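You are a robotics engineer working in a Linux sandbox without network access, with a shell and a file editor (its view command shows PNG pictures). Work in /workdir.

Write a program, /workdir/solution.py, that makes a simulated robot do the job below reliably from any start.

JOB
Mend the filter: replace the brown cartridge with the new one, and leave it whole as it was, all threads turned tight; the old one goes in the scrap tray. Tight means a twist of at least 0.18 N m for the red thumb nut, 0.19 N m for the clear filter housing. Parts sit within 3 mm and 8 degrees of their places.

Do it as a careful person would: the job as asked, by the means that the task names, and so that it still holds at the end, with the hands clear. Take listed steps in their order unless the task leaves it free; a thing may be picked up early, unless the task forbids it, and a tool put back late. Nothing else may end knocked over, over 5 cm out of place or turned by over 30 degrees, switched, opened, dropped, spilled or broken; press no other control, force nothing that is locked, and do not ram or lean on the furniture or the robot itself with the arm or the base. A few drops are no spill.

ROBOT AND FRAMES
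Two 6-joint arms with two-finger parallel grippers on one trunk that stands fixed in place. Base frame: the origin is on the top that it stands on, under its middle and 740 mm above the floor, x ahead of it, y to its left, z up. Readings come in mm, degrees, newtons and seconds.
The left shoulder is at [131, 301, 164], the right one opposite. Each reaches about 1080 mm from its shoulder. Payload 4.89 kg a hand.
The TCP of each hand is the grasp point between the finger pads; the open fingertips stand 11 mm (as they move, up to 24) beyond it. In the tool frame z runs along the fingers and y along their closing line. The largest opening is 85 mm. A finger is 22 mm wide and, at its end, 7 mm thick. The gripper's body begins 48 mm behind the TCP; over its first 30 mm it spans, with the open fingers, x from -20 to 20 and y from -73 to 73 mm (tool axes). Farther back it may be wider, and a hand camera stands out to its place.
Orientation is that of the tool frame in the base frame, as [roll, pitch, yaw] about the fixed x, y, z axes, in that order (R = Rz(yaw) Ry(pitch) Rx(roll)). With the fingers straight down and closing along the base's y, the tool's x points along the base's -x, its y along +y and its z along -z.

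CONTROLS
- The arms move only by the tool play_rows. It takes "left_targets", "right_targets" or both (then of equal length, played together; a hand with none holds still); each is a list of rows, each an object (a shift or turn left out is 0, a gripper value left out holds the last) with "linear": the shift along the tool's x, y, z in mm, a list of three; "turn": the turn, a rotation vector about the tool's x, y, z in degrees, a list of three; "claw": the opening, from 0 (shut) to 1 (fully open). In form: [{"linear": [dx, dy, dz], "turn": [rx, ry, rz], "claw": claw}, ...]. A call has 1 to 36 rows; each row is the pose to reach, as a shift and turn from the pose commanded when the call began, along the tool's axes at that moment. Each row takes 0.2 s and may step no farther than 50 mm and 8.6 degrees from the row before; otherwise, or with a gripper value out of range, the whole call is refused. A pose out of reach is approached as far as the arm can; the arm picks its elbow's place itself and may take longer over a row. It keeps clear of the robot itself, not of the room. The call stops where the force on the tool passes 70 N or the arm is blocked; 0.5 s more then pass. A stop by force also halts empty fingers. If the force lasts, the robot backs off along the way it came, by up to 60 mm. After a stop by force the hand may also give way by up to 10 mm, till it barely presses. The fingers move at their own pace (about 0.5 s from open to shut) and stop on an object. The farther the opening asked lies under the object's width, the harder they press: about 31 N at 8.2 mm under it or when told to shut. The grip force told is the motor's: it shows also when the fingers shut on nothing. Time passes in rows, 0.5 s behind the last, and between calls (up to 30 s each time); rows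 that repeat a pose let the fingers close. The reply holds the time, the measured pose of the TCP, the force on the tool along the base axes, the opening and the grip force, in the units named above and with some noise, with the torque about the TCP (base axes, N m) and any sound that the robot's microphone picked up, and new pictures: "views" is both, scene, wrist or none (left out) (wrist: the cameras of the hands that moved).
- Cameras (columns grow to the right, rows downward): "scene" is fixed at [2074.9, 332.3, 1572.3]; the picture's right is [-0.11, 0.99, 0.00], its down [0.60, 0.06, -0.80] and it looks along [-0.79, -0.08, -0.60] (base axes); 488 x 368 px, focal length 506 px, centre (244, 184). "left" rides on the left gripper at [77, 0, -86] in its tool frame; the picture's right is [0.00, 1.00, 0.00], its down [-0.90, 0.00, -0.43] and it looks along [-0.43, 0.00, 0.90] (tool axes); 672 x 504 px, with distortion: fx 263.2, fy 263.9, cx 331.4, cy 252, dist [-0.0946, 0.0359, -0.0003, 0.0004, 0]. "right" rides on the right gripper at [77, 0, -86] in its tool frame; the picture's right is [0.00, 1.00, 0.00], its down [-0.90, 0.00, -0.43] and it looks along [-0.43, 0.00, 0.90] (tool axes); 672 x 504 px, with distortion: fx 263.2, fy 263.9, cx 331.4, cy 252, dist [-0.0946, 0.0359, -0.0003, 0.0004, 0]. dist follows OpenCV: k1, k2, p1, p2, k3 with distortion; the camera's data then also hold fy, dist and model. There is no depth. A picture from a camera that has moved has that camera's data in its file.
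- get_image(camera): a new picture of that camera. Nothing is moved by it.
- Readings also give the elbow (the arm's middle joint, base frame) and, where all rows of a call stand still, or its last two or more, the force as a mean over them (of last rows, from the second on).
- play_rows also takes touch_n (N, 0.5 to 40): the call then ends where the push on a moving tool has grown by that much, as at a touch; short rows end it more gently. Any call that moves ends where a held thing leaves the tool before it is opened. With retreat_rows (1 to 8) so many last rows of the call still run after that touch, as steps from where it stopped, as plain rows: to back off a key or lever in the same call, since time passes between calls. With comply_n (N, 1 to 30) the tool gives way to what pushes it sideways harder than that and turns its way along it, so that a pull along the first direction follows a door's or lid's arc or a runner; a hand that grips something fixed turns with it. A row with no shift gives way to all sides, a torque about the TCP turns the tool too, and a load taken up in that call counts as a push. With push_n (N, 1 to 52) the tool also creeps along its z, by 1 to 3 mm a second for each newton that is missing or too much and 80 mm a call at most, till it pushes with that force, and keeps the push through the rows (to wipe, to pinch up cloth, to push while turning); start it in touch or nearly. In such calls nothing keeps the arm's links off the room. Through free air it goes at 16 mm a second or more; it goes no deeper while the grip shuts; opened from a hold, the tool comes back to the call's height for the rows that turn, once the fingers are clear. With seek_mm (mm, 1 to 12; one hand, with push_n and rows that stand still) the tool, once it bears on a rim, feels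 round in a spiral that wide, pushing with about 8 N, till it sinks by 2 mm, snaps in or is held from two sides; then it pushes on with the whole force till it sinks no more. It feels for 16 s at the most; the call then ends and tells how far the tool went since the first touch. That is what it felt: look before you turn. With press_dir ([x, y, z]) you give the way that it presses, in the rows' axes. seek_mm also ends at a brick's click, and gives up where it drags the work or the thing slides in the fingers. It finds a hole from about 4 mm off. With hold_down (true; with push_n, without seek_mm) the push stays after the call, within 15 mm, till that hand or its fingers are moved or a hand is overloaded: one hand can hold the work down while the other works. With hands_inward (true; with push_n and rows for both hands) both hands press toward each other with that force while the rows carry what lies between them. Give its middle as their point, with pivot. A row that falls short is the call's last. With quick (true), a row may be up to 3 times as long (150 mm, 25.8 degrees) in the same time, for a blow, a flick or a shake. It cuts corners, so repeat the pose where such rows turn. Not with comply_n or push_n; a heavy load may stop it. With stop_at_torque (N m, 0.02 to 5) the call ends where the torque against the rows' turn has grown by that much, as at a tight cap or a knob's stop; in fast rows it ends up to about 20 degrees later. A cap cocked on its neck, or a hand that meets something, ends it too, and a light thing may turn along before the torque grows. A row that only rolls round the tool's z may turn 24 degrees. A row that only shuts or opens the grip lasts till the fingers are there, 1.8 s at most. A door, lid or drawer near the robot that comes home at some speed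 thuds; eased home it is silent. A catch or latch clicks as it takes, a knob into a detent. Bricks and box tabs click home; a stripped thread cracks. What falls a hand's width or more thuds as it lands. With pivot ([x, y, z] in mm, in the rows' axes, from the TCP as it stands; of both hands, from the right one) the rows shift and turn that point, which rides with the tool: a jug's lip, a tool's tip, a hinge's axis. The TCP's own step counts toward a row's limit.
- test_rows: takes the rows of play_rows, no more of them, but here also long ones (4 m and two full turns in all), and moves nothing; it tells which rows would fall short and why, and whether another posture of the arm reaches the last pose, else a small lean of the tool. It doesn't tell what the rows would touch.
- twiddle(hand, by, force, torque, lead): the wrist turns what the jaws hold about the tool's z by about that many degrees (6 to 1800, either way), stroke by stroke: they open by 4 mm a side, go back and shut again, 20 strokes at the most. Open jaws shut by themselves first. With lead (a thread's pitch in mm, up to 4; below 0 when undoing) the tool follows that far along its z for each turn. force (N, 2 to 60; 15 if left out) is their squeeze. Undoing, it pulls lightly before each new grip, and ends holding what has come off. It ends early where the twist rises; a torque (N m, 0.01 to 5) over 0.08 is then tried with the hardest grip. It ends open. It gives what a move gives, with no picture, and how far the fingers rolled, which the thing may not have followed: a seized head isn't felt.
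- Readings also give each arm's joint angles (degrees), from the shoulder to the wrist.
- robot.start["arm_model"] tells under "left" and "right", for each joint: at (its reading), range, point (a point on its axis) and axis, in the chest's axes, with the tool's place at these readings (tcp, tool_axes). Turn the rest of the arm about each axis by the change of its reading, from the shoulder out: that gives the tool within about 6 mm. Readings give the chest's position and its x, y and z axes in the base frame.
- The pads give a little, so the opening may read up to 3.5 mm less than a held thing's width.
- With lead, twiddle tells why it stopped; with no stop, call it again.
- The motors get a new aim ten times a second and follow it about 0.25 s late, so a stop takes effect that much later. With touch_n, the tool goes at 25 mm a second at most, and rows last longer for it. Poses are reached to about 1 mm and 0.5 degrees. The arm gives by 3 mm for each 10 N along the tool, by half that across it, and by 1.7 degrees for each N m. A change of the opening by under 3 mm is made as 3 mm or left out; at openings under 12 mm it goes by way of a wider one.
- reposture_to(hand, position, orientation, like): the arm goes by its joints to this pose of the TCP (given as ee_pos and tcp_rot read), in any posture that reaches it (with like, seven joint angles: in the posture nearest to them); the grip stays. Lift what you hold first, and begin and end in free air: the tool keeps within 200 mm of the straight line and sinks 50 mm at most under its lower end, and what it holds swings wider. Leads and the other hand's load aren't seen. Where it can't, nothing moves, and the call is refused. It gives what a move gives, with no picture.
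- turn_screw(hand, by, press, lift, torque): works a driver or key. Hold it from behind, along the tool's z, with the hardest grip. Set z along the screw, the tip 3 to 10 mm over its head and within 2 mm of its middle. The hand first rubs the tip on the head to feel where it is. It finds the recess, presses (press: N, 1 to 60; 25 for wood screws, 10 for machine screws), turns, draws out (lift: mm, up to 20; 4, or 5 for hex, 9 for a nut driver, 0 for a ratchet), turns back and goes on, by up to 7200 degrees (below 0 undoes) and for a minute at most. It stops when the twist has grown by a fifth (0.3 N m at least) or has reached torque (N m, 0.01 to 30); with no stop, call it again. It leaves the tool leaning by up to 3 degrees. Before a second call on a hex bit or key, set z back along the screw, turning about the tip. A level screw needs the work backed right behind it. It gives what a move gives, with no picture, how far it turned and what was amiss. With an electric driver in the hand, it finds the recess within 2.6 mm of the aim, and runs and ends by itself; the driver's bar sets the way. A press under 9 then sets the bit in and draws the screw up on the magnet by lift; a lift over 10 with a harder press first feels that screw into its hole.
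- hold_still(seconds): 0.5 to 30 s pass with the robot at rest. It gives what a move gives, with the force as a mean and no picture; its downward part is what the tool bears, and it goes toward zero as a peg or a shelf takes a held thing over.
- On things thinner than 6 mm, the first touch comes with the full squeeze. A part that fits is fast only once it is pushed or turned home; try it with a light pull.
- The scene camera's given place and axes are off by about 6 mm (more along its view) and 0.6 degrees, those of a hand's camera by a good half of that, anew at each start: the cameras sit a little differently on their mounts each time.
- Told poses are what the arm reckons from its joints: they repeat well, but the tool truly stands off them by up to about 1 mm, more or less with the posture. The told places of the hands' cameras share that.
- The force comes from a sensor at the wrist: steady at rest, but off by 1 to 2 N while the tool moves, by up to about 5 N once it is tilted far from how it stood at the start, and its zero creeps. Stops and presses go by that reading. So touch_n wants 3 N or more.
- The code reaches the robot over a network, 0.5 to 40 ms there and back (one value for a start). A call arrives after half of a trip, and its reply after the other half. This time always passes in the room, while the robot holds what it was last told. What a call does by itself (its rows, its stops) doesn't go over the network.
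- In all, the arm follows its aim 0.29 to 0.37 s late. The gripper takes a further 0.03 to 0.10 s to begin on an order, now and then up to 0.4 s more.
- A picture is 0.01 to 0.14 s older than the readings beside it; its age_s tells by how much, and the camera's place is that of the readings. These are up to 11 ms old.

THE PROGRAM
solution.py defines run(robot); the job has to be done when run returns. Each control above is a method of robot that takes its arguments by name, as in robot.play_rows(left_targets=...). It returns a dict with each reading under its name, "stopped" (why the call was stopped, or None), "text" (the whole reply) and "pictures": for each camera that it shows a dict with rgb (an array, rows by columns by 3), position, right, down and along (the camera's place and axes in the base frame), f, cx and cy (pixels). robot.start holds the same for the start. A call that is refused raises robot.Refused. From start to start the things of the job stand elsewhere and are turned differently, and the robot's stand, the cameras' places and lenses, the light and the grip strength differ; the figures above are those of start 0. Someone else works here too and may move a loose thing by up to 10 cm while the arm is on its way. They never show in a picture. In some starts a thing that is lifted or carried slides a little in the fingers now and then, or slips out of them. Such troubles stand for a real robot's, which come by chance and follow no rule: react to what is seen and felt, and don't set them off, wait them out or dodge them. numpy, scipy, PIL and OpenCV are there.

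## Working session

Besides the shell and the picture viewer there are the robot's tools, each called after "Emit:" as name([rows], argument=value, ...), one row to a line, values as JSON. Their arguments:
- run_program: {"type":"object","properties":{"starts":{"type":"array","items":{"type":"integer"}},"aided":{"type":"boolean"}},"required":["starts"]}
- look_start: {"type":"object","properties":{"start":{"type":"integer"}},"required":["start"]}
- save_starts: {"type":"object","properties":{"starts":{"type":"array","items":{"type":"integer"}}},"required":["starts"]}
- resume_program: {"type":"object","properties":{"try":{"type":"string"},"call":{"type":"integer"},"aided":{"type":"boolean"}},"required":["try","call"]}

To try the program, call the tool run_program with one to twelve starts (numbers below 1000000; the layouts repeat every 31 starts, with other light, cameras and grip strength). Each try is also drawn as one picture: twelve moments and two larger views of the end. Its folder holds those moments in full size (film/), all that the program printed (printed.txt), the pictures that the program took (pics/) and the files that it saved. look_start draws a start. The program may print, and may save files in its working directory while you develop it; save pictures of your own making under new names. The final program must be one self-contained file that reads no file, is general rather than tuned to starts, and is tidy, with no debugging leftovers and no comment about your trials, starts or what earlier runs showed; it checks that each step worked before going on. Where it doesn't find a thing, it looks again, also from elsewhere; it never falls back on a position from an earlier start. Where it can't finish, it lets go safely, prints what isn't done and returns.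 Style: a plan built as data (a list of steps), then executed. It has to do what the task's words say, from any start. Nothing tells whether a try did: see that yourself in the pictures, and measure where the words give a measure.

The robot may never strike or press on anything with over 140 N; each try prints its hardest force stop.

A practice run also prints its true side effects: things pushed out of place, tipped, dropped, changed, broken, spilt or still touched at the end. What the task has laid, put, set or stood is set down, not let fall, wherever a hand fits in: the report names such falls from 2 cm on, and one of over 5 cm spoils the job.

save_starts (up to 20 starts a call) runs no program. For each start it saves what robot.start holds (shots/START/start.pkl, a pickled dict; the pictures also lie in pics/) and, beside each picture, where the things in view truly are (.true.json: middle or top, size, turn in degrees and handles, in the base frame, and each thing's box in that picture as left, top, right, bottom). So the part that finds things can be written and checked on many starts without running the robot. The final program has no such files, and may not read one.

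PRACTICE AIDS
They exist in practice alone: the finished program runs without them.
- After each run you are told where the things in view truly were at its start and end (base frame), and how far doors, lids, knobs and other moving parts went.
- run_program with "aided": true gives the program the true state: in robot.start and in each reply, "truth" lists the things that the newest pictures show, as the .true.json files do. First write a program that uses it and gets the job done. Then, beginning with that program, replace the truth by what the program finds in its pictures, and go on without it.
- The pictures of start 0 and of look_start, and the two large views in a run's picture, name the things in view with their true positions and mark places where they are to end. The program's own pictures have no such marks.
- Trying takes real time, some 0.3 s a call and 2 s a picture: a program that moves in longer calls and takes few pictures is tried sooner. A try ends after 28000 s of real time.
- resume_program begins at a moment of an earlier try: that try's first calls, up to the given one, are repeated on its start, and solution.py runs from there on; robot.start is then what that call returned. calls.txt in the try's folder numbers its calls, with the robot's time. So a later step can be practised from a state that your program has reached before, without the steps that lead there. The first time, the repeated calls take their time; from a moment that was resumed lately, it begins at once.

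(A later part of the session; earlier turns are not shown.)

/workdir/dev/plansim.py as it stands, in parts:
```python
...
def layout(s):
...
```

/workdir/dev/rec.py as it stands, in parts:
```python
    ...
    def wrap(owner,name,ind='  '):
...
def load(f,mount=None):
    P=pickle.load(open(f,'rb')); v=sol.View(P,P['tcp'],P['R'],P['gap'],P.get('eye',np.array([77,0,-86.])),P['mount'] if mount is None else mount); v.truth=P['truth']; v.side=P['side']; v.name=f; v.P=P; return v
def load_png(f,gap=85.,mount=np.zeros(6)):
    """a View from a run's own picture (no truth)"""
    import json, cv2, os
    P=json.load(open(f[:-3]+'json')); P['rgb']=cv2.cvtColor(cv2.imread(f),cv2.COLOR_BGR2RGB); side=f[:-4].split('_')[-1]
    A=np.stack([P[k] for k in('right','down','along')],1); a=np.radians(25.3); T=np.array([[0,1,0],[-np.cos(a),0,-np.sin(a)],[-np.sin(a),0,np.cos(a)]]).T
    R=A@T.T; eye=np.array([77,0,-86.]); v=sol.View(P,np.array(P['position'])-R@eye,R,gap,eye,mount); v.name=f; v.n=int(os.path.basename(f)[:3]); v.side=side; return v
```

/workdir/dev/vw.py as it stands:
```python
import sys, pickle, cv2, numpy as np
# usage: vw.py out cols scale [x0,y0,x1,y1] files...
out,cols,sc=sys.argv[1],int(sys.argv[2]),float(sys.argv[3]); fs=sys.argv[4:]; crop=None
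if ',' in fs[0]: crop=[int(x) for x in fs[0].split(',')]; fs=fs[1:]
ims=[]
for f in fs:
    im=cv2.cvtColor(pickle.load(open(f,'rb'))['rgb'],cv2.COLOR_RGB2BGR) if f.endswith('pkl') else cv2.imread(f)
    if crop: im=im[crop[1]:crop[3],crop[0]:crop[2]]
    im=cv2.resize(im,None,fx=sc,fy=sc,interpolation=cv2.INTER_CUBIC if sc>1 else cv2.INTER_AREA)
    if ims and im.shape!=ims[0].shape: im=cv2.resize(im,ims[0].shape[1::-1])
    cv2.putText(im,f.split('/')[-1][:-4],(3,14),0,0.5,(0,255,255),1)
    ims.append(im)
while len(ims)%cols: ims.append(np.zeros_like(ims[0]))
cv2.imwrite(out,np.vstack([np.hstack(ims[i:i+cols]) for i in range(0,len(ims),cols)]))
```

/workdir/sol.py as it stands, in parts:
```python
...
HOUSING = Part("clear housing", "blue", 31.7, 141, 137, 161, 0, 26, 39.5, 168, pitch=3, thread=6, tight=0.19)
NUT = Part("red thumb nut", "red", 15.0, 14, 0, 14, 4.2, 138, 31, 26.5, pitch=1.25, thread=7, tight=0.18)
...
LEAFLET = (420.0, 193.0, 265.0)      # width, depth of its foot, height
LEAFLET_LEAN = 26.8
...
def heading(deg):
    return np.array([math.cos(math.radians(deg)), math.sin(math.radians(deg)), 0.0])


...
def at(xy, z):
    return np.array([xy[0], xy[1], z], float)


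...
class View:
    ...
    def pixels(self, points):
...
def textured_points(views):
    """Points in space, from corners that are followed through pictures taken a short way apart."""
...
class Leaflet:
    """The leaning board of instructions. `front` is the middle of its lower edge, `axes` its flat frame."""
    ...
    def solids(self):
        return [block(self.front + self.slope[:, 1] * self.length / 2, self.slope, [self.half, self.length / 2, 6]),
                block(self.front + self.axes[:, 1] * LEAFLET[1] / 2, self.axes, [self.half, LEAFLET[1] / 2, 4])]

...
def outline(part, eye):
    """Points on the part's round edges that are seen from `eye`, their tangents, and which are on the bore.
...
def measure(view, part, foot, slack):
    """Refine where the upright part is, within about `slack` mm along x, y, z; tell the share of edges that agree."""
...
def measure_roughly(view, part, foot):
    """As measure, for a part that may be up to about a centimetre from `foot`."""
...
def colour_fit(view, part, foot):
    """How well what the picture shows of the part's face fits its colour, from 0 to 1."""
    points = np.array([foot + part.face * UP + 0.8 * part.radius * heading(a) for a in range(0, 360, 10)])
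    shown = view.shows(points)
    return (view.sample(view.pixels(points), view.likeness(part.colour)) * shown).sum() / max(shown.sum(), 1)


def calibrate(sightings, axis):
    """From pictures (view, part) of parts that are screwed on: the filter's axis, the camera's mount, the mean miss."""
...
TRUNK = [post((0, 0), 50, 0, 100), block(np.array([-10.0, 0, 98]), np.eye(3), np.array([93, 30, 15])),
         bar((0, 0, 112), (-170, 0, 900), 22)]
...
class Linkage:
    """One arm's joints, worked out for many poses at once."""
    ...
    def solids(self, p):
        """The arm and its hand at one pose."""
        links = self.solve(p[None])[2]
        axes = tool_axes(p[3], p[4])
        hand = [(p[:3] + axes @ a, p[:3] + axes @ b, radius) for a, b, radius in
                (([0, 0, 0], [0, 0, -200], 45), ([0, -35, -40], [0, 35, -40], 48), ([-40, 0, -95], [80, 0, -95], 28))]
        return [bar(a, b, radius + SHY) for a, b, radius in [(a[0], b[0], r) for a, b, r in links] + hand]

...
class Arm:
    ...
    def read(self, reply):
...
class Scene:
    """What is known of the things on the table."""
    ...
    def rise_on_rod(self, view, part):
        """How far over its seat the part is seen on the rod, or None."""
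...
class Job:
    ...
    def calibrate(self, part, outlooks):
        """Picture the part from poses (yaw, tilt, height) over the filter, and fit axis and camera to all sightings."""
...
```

View /workdir/dev/z.png

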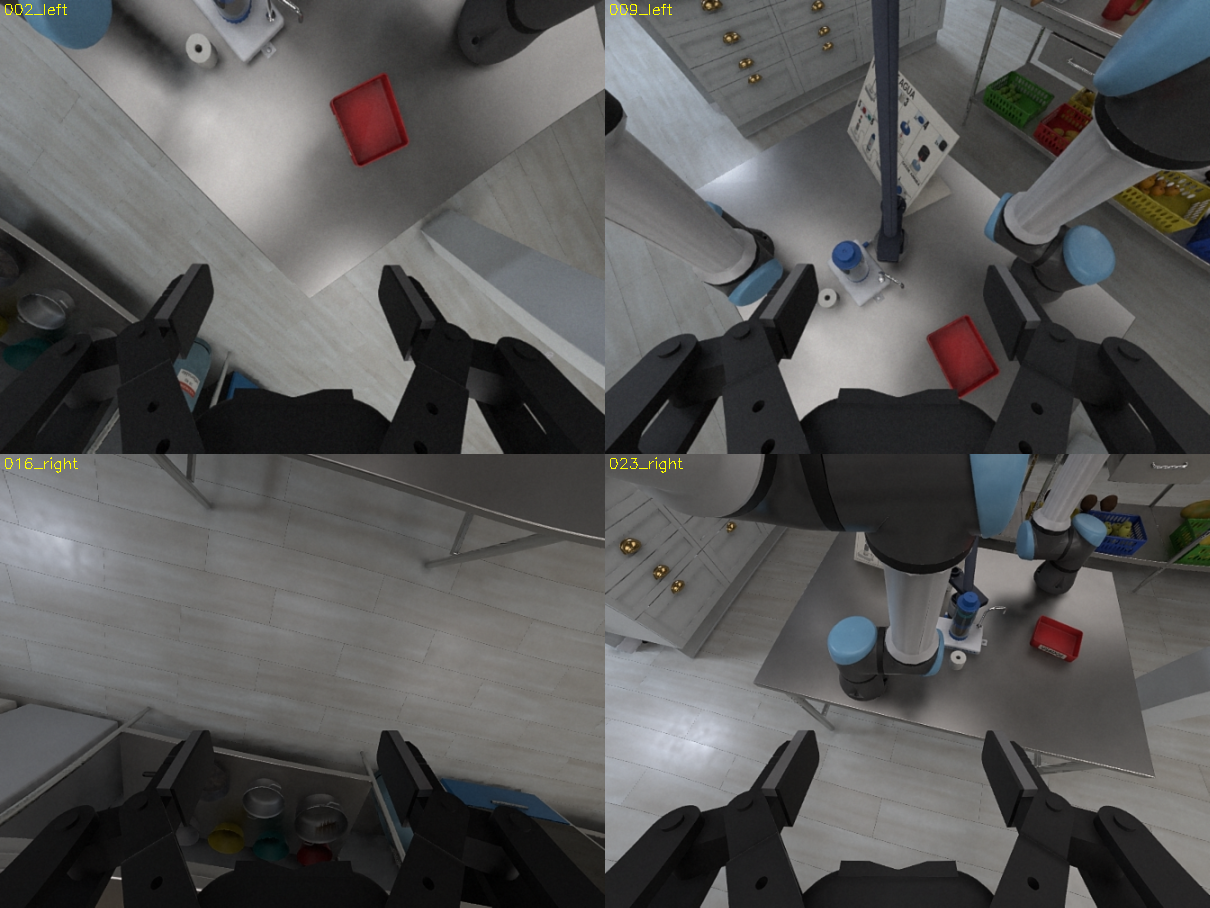

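View /workdir/dev/y.png

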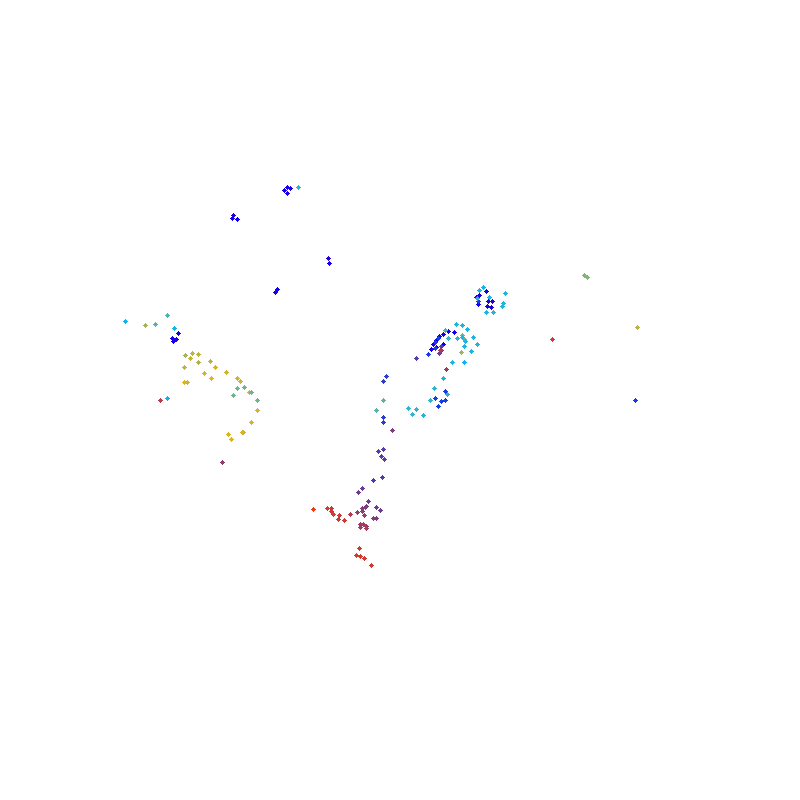

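```bash
cd /workdir; ls runs/015_start62 runs/017_start0 runs/018_start0 | head -60 | tr '\n' ' '; cat > dev/cachepts.py <<'E'
import sys,glob,pickle,re,os; sys.path[:0]=['/workdir','/workdir/dev']
import rec
from sol import *
C=pickle.load(open('dev/pts.pkl','rb')) if os.path.exists('dev/pts.pkl') else {}
for d in sorted(glob.glob('runs/*')):
    if d in C or int(d[5:8])<17 or d[5:8]=='019': continue
    fs=sorted(glob.glob(d+'/pics/*.png'))[3:]; out=[]
    for i in range(0,len(fs)-2,3):
        V=[rec.load_png(f) for f in fs[i:i+3]]
        if V[0].tcp[2]<440 or len({v.side for v in V})>1: break
        out.append((V[0].side,[v.tcp for v in V],V[0].tool,textured_points(V)))
    C[d]=out; print(d,[len(o[3]) for o in out],flush=True)
pickle.dump(C,open('dev/pts.pkl','wb'))
E
time OMP_NUM_THREADS=1 python3 dev/cachepts.py | tail -50
```

```text
runs/015_start62: calls.txt film film.png pics printed.txt solution.py truth.pkl v001.pkl v002.pkl v003.pkl v004.pkl v005.pkl v006.pkl v007.pkl v008.pkl v009.pkl v010.pkl v011.pkl v012.pkl v013c.pkl v014c.pkl v015c.pkl v016c.pkl v017c.pkl v018c.pkl  runs/017_start0: calls.txt film film.png pics printed.txt solution.py  runs/018_start0: calls.txt film film.png pics printed.txt solution.py v001.pkl v002.pkl v003.pkl v004.pkl v005.pkl v006.pkl v007.pkl v008.pkl v009.pkl v010.pkl v011.pkl v012.pkl v013.pkl v014.pkl v015.pkl v016.pkl v017.pkl v018.pkl runs/017_start0 []
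runs/017_start1 []
runs/017_start11 []
runs/017_start13 []
runs/017_start19 []
runs/017_start2 []
runs/017_start24 []
runs/017_start3 []
runs/017_start4 []
runs/017_start6 []
runs/017_start7 []
runs/017_start9 []
runs/018_start0 [90, 402, 105, 412]
runs/018_start1 [31, 216, 11, 158]
runs/018_start11 [304, 168, 54, 196]
runs/018_start13 [53, 472, 58, 410]
runs/018_start19 [20, 365, 279, 550]
runs/018_start2 [20, 368, 20, 330]
runs/018_start24 [45, 565, 108, 455]
runs/018_start3 [46, 257, 67, 240]
runs/018_start4 [410, 316, 236, 88]
runs/018_start7 [34, 354, 41, 221]
runs/020_start101 [431, 127, 328, 188]
runs/020_start102 [25, 459, 40, 173]
runs/020_start103 [19, 357, 12, 254]
runs/020_start105 [32, 442, 25, 167]
runs/020_start107 [16, 280, 11, 345]
runs/020_start108 [24, 180, 31, 246]
runs/020_start111 [10, 375, 37, 378]
runs/020_start113 [26, 287, 24, 153]
runs/020_start98 [48, 435, 16, 87]
runs/020_start99 [431, 172, 240, 244]
runs/021_start233 [43, 290, 28, 153]
runs/021_start234 [313, 119, 249, 233]
runs/021_start238 [56, 279, 53, 458]
runs/021_start239 [295, 153, 227, 135]
runs/021_start240 [23, 349, 45, 179, 122, 322, 60]
runs/021_start242 [126, 214, 158, 178]
runs/021_start243 [59, 380, 26, 360]
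runs/021_start244 [280, 155, 58, 154]
runs/021_start245 [75, 368, 234, 272]
runs/021_start246 [300, 211, 186, 108]
runs/021_start247 [290, 151, 187, 187]
real	1m33.115s
user	1m37.062s
sys	0m2.914s
```

```bash
cd /workdir; sed -i "s/int(d\[5:8\])<17 or d\[5:8\]=='019'/int(d[5:8])<14 or d[5:8] in('016','017','019')/" dev/cachepts.py; OMP_NUM_THREADS=1 python3 dev/cachepts.py >/dev/null; cat > /tmp/evl.py <<'E'
import sys,pickle; sys.path[:0]=['/workdir','/workdir/dev']
import rec
from sol import *
from plansim import layout
C=pickle.load(open('dev/pts.pkl','rb'))
def fl(points,cell):
    points = points[(points[:, 2] > 15) & (points[:, 2] < LEAFLET[2] + 10) & (np.abs(points[:, :2]).max(1) < 1200)]
    if cell: points=points[np.unique(points//cell,axis=0,return_index=True)[1]]
    slant = math.tan(math.radians(LEAFLET_LEAN))
    depth = lambda yaw: points @ heading(yaw + 90) - slant * points[:, 2]
    votes = [np.convolve(np.histogram(depth(yaw), np.arange(-2000, 2000, 4.0))[0], [1, 2, 2, 2, 1], "same") for yaw in range(360)]
    yaw, slot = np.unravel_index(np.argmax(votes), np.shape(votes))
    yaw, back = least_squares(lambda p: depth(p[0]) - p[1], [yaw, slot * 4.0 - 1998], loss="cauchy", f_scale=4).x
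    inl=points[np.abs(depth(yaw) - back) < 10]; along = np.sort(inl @ heading(yaw))
    first = np.argmax(np.searchsorted(along, along + LEAFLET[0]) - np.arange(len(along)))
    along = along[first:np.searchsorted(along, along[first] + LEAFLET[0])]
    low, high = along[2], along[-3]
    return Leaflet(back * heading(yaw + 90) + (low + high) / 2 * heading(yaw), yaw, LEAFLET[0] - (high - low) / 2),yaw,len(along),points[np.abs(depth(yaw) - back) > 40]
for d,o in sorted(C.items(),key=lambda x:int(x[0].split('start')[1])%31):
    if not o: continue
    n=int(d.split('start')[1])%31; S=layout(n)[1]; P=np.concatenate([x[3] for x in o[:4]]); T=S.leaflet
    s='%2d %s'%(n,d[5:].ljust(13))
    for cell in(0,30):
        L,yaw,k,rest=fl(P,cell); k2=fl(rest,cell)[2]
        s+=' | n %3d next %3d dyaw %4.0f off %s half %.0f'%(k,k2,wrap(yaw-math.degrees(math.atan2(T.axes[1,0],T.axes[0,0]))),str(((L.front-T.front)@T.axes)[:2].round().astype(int)).ljust(11),L.half)
    print(s)
E
OMP_NUM_THREADS=1 python3 /tmp/evl.py
```

```text
 0 018_start0    | n  86 next  25 dyaw    0 off [3 6]       half 227 | n  41 next  18 dyaw   -0 off [-5  5]     half 236
 0 015_start62   | n 102 next  17 dyaw   -1 off [-14  10]   half 229 | n  50 next   9 dyaw   -1 off [-16   9]   half 231
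 1 018_start1    | n  46 next  12 dyaw   -0 off [-12   0]   half 225 | n  30 next   6 dyaw   -1 off [-22   0]   half 241
 1 015_start63   | n  64 next  18 dyaw   -0 off [-7  0]     half 219 | n  38 next   8 dyaw   -0 off [-12   0]   half 225
 2 018_start2    | n 217 next  19 dyaw   -1 off [78 86]     half 216 | n 103 next  15 dyaw   -1 off [69 87]     half 224
 3 018_start3    | n 127 next  31 dyaw   -4 off [60 69]     half 233 | n  63 next  16 dyaw   -3 off [59 70]     half 231
 4 018_start4    | n 536 next  26 dyaw   -0 off [3 7]       half 222 | n 130 next  16 dyaw   -1 off [0 3]       half 225
 4 015_start66   | n 468 next  26 dyaw   -2 off [-2 10]     half 220 | n 109 next  18 dyaw   -2 off [-1  9]     half 226
 5 020_start98   | n 115 next  13 dyaw   -4 off [-63   8]   half 286 | n  47 next   9 dyaw   -5 off [-63   6]   half 286
 5 015_start67   | n 160 next  12 dyaw    0 off [-6  0]     half 227 | n  72 next   7 dyaw    1 off [9 0]       half 228
 6 020_start99   | n 505 next  22 dyaw   -1 off [-2  9]     half 220 | n 128 next  12 dyaw   -0 off [-1  5]     half 224
 7 018_start7    | n 107 next   9 dyaw  -16 off [-78 -28]   half 238 | n  64 next   7 dyaw  -16 off [-79 -29]   half 239
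 8 020_start101  | n 613 next  38 dyaw   -0 off [-3  6]     half 220 | n 130 next  16 dyaw    0 off [-4  2]     half 225
 8 015_start70   | n 323 next  30 dyaw    1 off [-1  8]     half 230 | n  89 next  17 dyaw   -1 off [-57   3]   half 283
 9 020_start102  | n  61 next  22 dyaw   -1 off [24 -5]     half 243 | n  40 next  12 dyaw    0 off [27 -3]     half 253
10 020_start103  | n 140 next  16 dyaw    3 off [-15 -60]   half 234 | n  79 next  11 dyaw    3 off [-18 -61]   half 237
11 018_start11   | n 248 next  21 dyaw   -3 off [ 5 10]     half 215 | n  87 next  19 dyaw   -2 off [-5 10]     half 230
11 015_start73   | n 171 next  16 dyaw    0 off [ 5 12]     half 222 | n  59 next  12 dyaw    0 off [ 0 11]     half 228
12 020_start105  | n 105 next  13 dyaw  -10 off [-64 -59]   half 236 | n  59 next  12 dyaw   -8 off [-71 -61]   half 235
13 018_start13   | n 275 next  28 dyaw   -3 off [38 -4]     half 215 | n 102 next  14 dyaw   -4 off [29 -5]     half 219
14 020_start107  | n 194 next  27 dyaw    8 off [137  32]   half 225 | n  83 next  14 dyaw    8 off [144  33]   half 235
15 020_start108  | n 111 next  24 dyaw    1 off [1 8]       half 222 | n  56 next  19 dyaw    1 off [6 8]       half 227
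15 015_start77   | n 136 next  24 dyaw    0 off [-18   7]   half 262 | n  62 next  17 dyaw   -0 off [-11   6]   half 271
16 021_start233  | n  34 next  19 dyaw   98 off [302 -34]   half 229 | n  24 next  17 dyaw    2 off [378  19]   half 227
17 021_start234  | n 408 next  22 dyaw   -0 off [ 1 11]     half 228 | n 109 next  14 dyaw   -1 off [-5  8]     half 234
18 020_start111  | n 219 next  19 dyaw   -0 off [-2  5]     half 220 | n 104 next  11 dyaw   -0 off [-6  4]     half 220
18 015_start80   | n  86 next  13 dyaw   -1 off [-6  7]     half 223 | n  48 next  12 dyaw   -1 off [-15   9]   half 234
19 018_start19   | n 378 next  15 dyaw   -0 off [-5 11]     half 223 | n 117 next  14 dyaw   -1 off [-6 11]     half 224
19 015_start81   | n 325 next  16 dyaw    0 off [-3  4]     half 226 | n 104 next  14 dyaw   -0 off [-1  4]     half 228
20 020_start113  | n  81 next  11 dyaw    7 off [ 62 -56]   half 233 | n  46 next   7 dyaw    7 off [ 60 -57]   half 250
21 021_start238  | n  73 next  23 dyaw   -9 off [-36 -28]   half 242 | n  34 next  11 dyaw   -8 off [-34 -30]   half 246
22 021_start239  | n 409 next  19 dyaw   -1 off [ 3 10]     half 223 | n 126 next  14 dyaw   -1 off [7 9]       half 226
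23 021_start240  | n  84 next  21 dyaw  -20 off [-65  -3]   half 233 | n  59 next   9 dyaw  -20 off [-64  -2]   half 234
24 018_start24   | n 362 next  17 dyaw   -1 off [-1  8]     half 222 | n 113 next  13 dyaw   -1 off [-1  9]     half 223
24 015_start86   | n 394 next  17 dyaw    0 off [-11   6]   half 229 | n 118 next   7 dyaw    1 off [-14   4]   half 234
25 021_start242  | n 194 next  20 dyaw   -1 off [15  4]     half 253 | n  71 next   7 dyaw   -1 off [14  3]     half 253
26 021_start243  | n 145 next  38 dyaw    2 off [-12   0]   half 219 | n  80 next  13 dyaw    2 off [-17   0]   half 225
26 015_start88   | n  77 next  24 dyaw   -0 off [-9  2]     half 230 | n  45 next  16 dyaw   -1 off [-9  3]     half 230
27 021_start244  | n 263 next  28 dyaw   -1 off [4 3]       half 220 | n 106 next  16 dyaw   -1 off [2 2]       half 224
28 021_start245  | n 301 next  18 dyaw    0 off [-3  7]     half 222 | n  92 next  11 dyaw    1 off [3 2]       half 231
28 015_start90   | n 424 next  20 dyaw   -0 off [-3  6]     half 221 | n 117 next  10 dyaw    0 off [-1  8]     half 223
29 021_start246  | n 359 next  35 dyaw   -2 off [-3  5]     half 224 | n 103 next  18 dyaw   -1 off [0 4]       half 226
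30 021_start247  | n 285 next  18 dyaw   -2 off [1 9]       half 218 | n 102 next  11 dyaw   -2 off [-5 11]     half 225
```

```bash
cd /workdir; python3 - <<'E'
s=open('/tmp/evl.py').read()
i=s.index('for d,o in sorted')
s=s[:i].replace('points[:, 2] > 15','points[:, 2] > 40')+'''
for d,o in sorted(C.items(),key=lambda x:int(x[0].split('start')[1])%31):
    if not o or d[5:8]<'018': continue
    n=int(d.split('start')[1])%31; st,S=layout(n); T=S.leaflet; LK={a:Linkage(st,a) for a in('left','right')}
    told={a:np.r_[st[a+'_ee_pos'],180,0] for a in LK}; P=[]
    for side,tcps,R,p in o[:4]:
        told[side]=np.r_[tcps[-1],math.degrees(math.atan2(R[0,1],-R[1,1])),math.degrees(math.atan2(R[2,0],-R[2,2]))]
        so=TRUNK+sum((LK[a].solids(told[a]) for a in LK),[])
        P.append(p[np.min([s(p) for s in so],0)>10])
    P=np.concatenate(P); L,yaw,k,rest=fl(P,30)
    try: k2=fl(rest,30)[2]
    except Exception: k2=0
    if k<60 or k2>9: print('%2d %s'%(n,d[5:].ljust(13)),' | n %3d next %3d dyaw %4.0f off %s half %.0f'%(k,k2,wrap(yaw-math.degrees(math.atan2(T.axes[1,0],T.axes[0,0]))),str(((L.front-T.front)@T.axes)[:2].round().astype(int)).ljust(11),L.half),L.front)
'''
open('/tmp/evl2.py','w').write(s)
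E
OMP_NUM_THREADS=1 python3 /tmp/evl2.py
```

```text
 0 018_start0     | n  37 next   7 dyaw   -0 off [-4  7]     half 238 [-154.3  -13.     0. ]
 1 018_start1     | n  27 next   3 dyaw   -0 off [-22   1]   half 241 [-261.5 -146.2    0. ]
 5 020_start98    | n  48 next   5 dyaw   -2 off [-67   9]   half 295 [-240.7 -248.     0. ]
 7 018_start7     | n  57 next   6 dyaw  -16 off [-76 -28]   half 242 [-262.9 -254.4   -0. ]
 9 020_start102   | n  34 next   8 dyaw   -0 off [28 -3]     half 254 [-101.2   13.4    0. ]
15 020_start108   | n  54 next  10 dyaw    1 off [6 9]       half 227 [272.7 283.6   0. ]
16 021_start233   | n  18 next   5 dyaw  -14 off [173  18]   half 375 [-155.   -11.1    0. ]
20 020_start113   | n  42 next   4 dyaw    9 off [ 64 -52]   half 248 [-216.4 -172.5    0. ]
21 021_start238   | n  31 next   4 dyaw   -8 off [-32 -29]   half 247 [-159.6  -12.4    0. ]
23 021_start240   | n  51 next   9 dyaw  -21 off [-70   1]   half 228 [-278.7 -230.    -0. ]
```

```bash
cd /workdir; cat > dev/lspics.py <<'E'
import sys,glob; sys.path[:0]=['/workdir','/workdir/dev']
import json, numpy as np, math
fs=sorted(glob.glob(sys.argv[1]+'/pics/*.json'))[3:]
a=np.radians(25.3); T=np.array([[0,1,0],[-np.cos(a),0,-np.sin(a)],[-np.sin(a),0,np.cos(a)]]).T
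for f in fs[int(sys.argv[2]):int(sys.argv[3]) if len(sys.argv)>3 else None]:
    P=json.load(open(f)); R=np.stack([P[k] for k in('right','down','along')],1)@T.T; t=P['position']-R@[77,0,-86]
    print(f.split('/')[-1][:5],'(%.0f %.0f %.0f y%.0f t%.0f)'%(*t,math.degrees(math.atan2(R[0,1],-R[1,1])),math.degrees(math.atan2(R[2,0],-R[2,2]))),end='; ')
print()
E
python3 dev/lspics.py runs/021_start246 32 50; python3 dev/lspics.py runs/021_start247 46;  python3 dev/lspics.py runs/021_start244 42
```

```text
272_l (291 260 97 y-160 t-0); 281_l (141 -200 111 y180 t30); 283_l (136 -200 261 y-180 t30); 285_l (135 -200 260 y-108 t30); 290_l (134 -200 261 y-36 t30); 292_l (264 -106 321 y36 t30); 295_l (85 -49 321 y108 t30); 300_l (-24 -201 321 y-180 t30); 305_l (-184 -201 380 y-180 t30); 310_l (393 -12 380 y36 t30); 312_l (36 104 381 y108 t30); 315_l (174 257 107 y140 t30); 321_l (175 256 107 y140 t30); 323_l (175 256 107 y140 t30); 331_l (141 -200 111 y180 t30); 333_l (135 -200 261 y180 t30); 336_l (136 -200 261 y-108 t30); 340_l (135 -199 261 y-36 t30); 
358_r (231 100 153 y-90 t-0); 362_r (310 241 99 y-90 t-0); 371_r (232 99 198 y-90 t-0); 456_r (231 100 166 y-100 t0); 460_r (110 240 239 y-80 t0); 468_r (231 99 339 y-100 t0); 503_r (231 100 196 y-91 t-0); 508_r (231 100 261 y-91 t15); 539_r (231 100 340 y-50 t-0); 576_r (231 100 196 y-97 t-0); 580_r (230 100 261 y-98 t15); 612_r (231 100 340 y-50 t-0); 647_r (231 100 195 y-91 t0); 
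324_l (230 1 208 y-90 t-0); 329_l (231 -0 126 y-90 t-0); 333_l (352 -200 96 y-90 t-0); 340_l (352 -199 261 y-90 t15); 344_l (316 -285 96 y90 t0); 352_l (231 -0 196 y100 t-0); 356_l (231 -1 152 y100 t-0); 360_l (230 158 98 y110 t-0); 369_l (231 -0 197 y90 t-0); 457_l (231 -1 166 y150 t-0); 460_l (390 -60 239 y160 t-0); 468_l (231 -1 340 y150 t-0); 503_l (231 -1 195 y171 t-0); 
```

```bash
cd /workdir; A=runs/021_start246/pics; B=runs/021_start247/pics; C=runs/021_start244/pics; python3 dev/vw.py dev/z.png 3 0.7 $A/281_l*.png $A/283_l*.png $A/292_l*.png $B/503_r*.png $B/576_r*.png $B/647_r*.png $C/333_l*.png $C/340_l*.png $C/344_l*.png
```

```text
(no output)
```

View /workdir/dev/z.png

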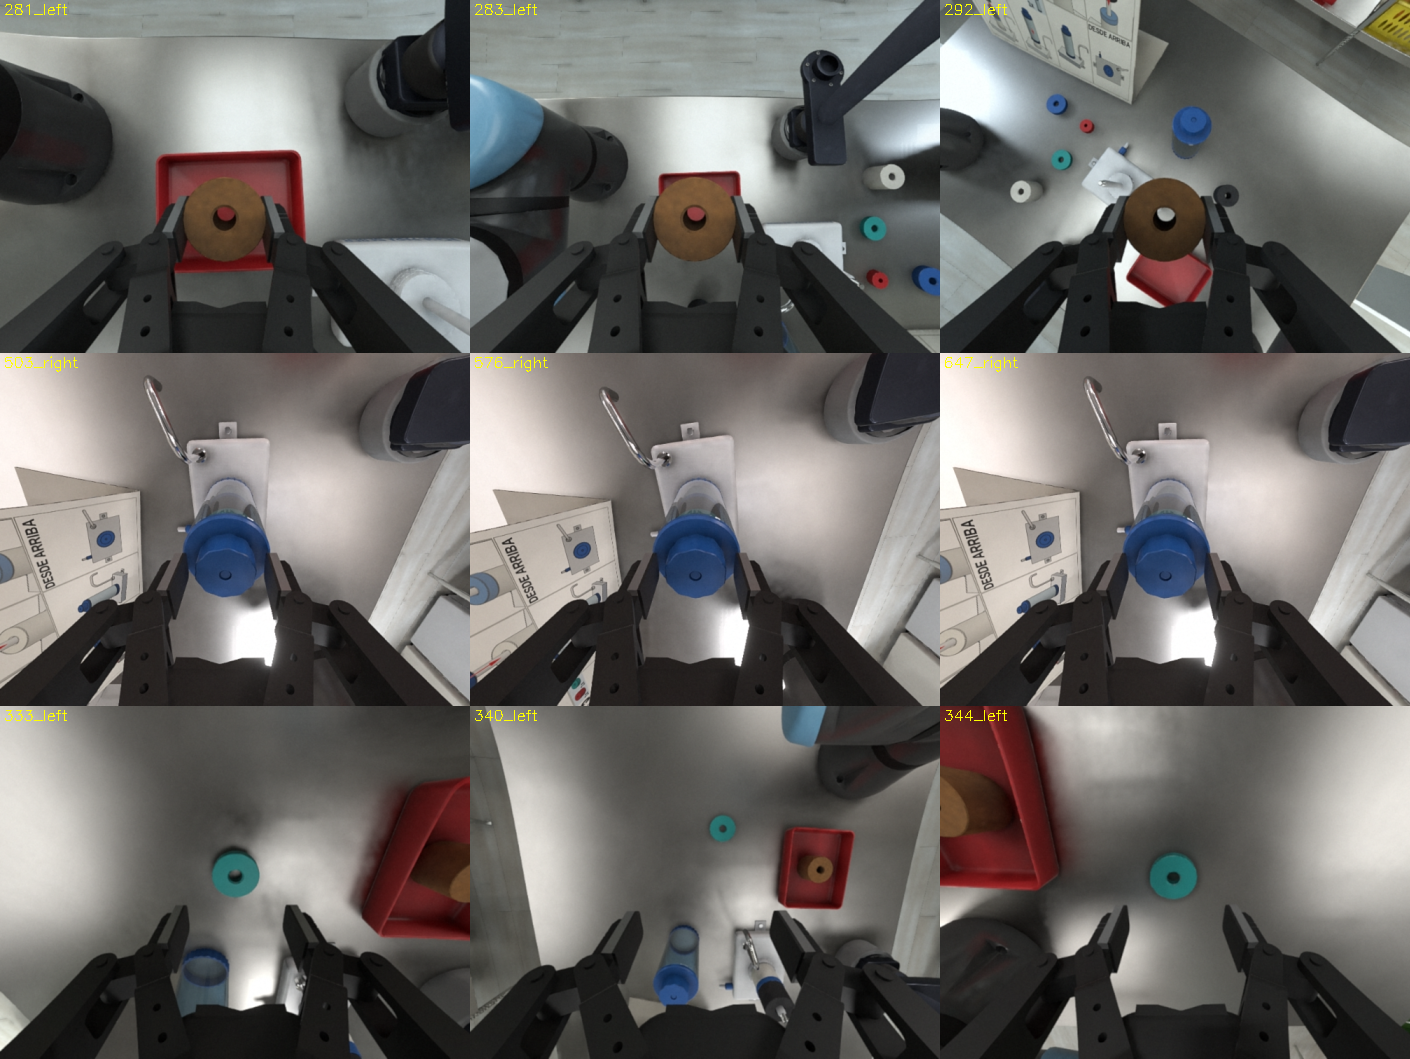

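```bash
cd /workdir; cat > /tmp/r247.py <<'E'
import sys,glob; sys.path[:0]=['/workdir','/workdir/dev']
import rec, sol
from sol import *
fs=sorted(glob.glob('runs/021_start247/pics/*.png'))[3:]
W=[(rec.load_png(f,70),HOUSING) for f in fs[12:19]]+[(rec.load_png(f,70),NUT) for f in fs[21:25]]
print([v.tcp[2] for v,_ in W])
axis,mount,miss=calibrate(W,at((230,100),0)); print(axis,mount,miss); S=Scene(); S.axis=axis; ims=[]
for n in (503,576,647):
    v=rec.load_png('runs/021_start247/pics/%d_right.png'%n,53.5,mount); f=at(axis,29)
    r=measure_roughly(v,HOUSING,f); print(n,r,colour_fit(v,HOUSING,r[0]),S.rise_on_rod(v,HOUSING),measure(v,HOUSING,at(axis,26),(0,0,4)))
    im=cv2.resize(cv2.cvtColor(v.rgb,cv2.COLOR_RGB2BGR)[200:370,240:410],None,fx=3,fy=3,interpolation=cv2.INTER_CUBIC)
    for foot,c in((at(axis,26),(0,255,0)),(r[0],(0,0,255))):
        for p in v.pixels(foot+outline(HOUSING,v.eye-foot)[0][::2]): cv2.circle(im,tuple(((p-[240,200]+.5)*3-.5).round().astype(int)),1,c,-1)
    ims.append(im)
cv2.imwrite('dev/z.png',np.hstack(ims))
v=rec.load_png('runs/021_start246/pics/281_left.png',47); print(v.hsv[240,260:400:20].T); v=rec.load_png('runs/021_start246/pics/292_left.png',47); print(v.hsv[405,290:380:15].T)
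E
OMP_NUM_THREADS=1 python3 /tmp/r247.py
```

```text
[np.float64(331.73786336837406), np.float64(371.8545831624978), np.float64(332.11439679794626), np.float64(236.44310064491114), np.float64(250.9853129725675), np.float64(236.56882356321958), np.float64(235.6262063904979), np.float64(200.66461609680908), np.float64(180.59077761284308), np.float64(180.94369185731216), np.float64(201.5260537758225)]
[230.9  99.3   0. ] [ 4.2 -1.2  3.2 -0.   0.   0. ] 0.3299439689987662
503 (array([231.9, 104.3,  21. ]), np.float64(0.6666666666666666)) 0.983194457160102 None (array([230.9,  99.3,  25.6]), np.float64(0.6382978723404256))
576 (array([232.4, 104.3,  21.3]), np.float64(0.6881720430107527)) 0.9969734615749783 None (array([230.9,  99.3,  25.9]), np.float64(0.6413043478260869))
647 (array([231.7, 104.5,  21.3]), np.float64(0.6808510638297872)) 0.988616837395562 None (array([230.9,  99.3,  25.9]), np.float64(0.6595744680851063))
[[357.6 358.3 358.8 359.3 358.2 358.  357.5]
 [  0.5   0.5   0.5   0.5   0.5   0.5   0.4]
 [ 91.8 102.9 108.  111.2 114.  119.4 115.8]]
[[358.6 358.  356.4 357.3 357.4 355.3]
 [  0.8   0.6   0.5   0.5   0.5   0.5]
 [ 75.4 111.1 142.1 154.4 157.  136.7]]
```

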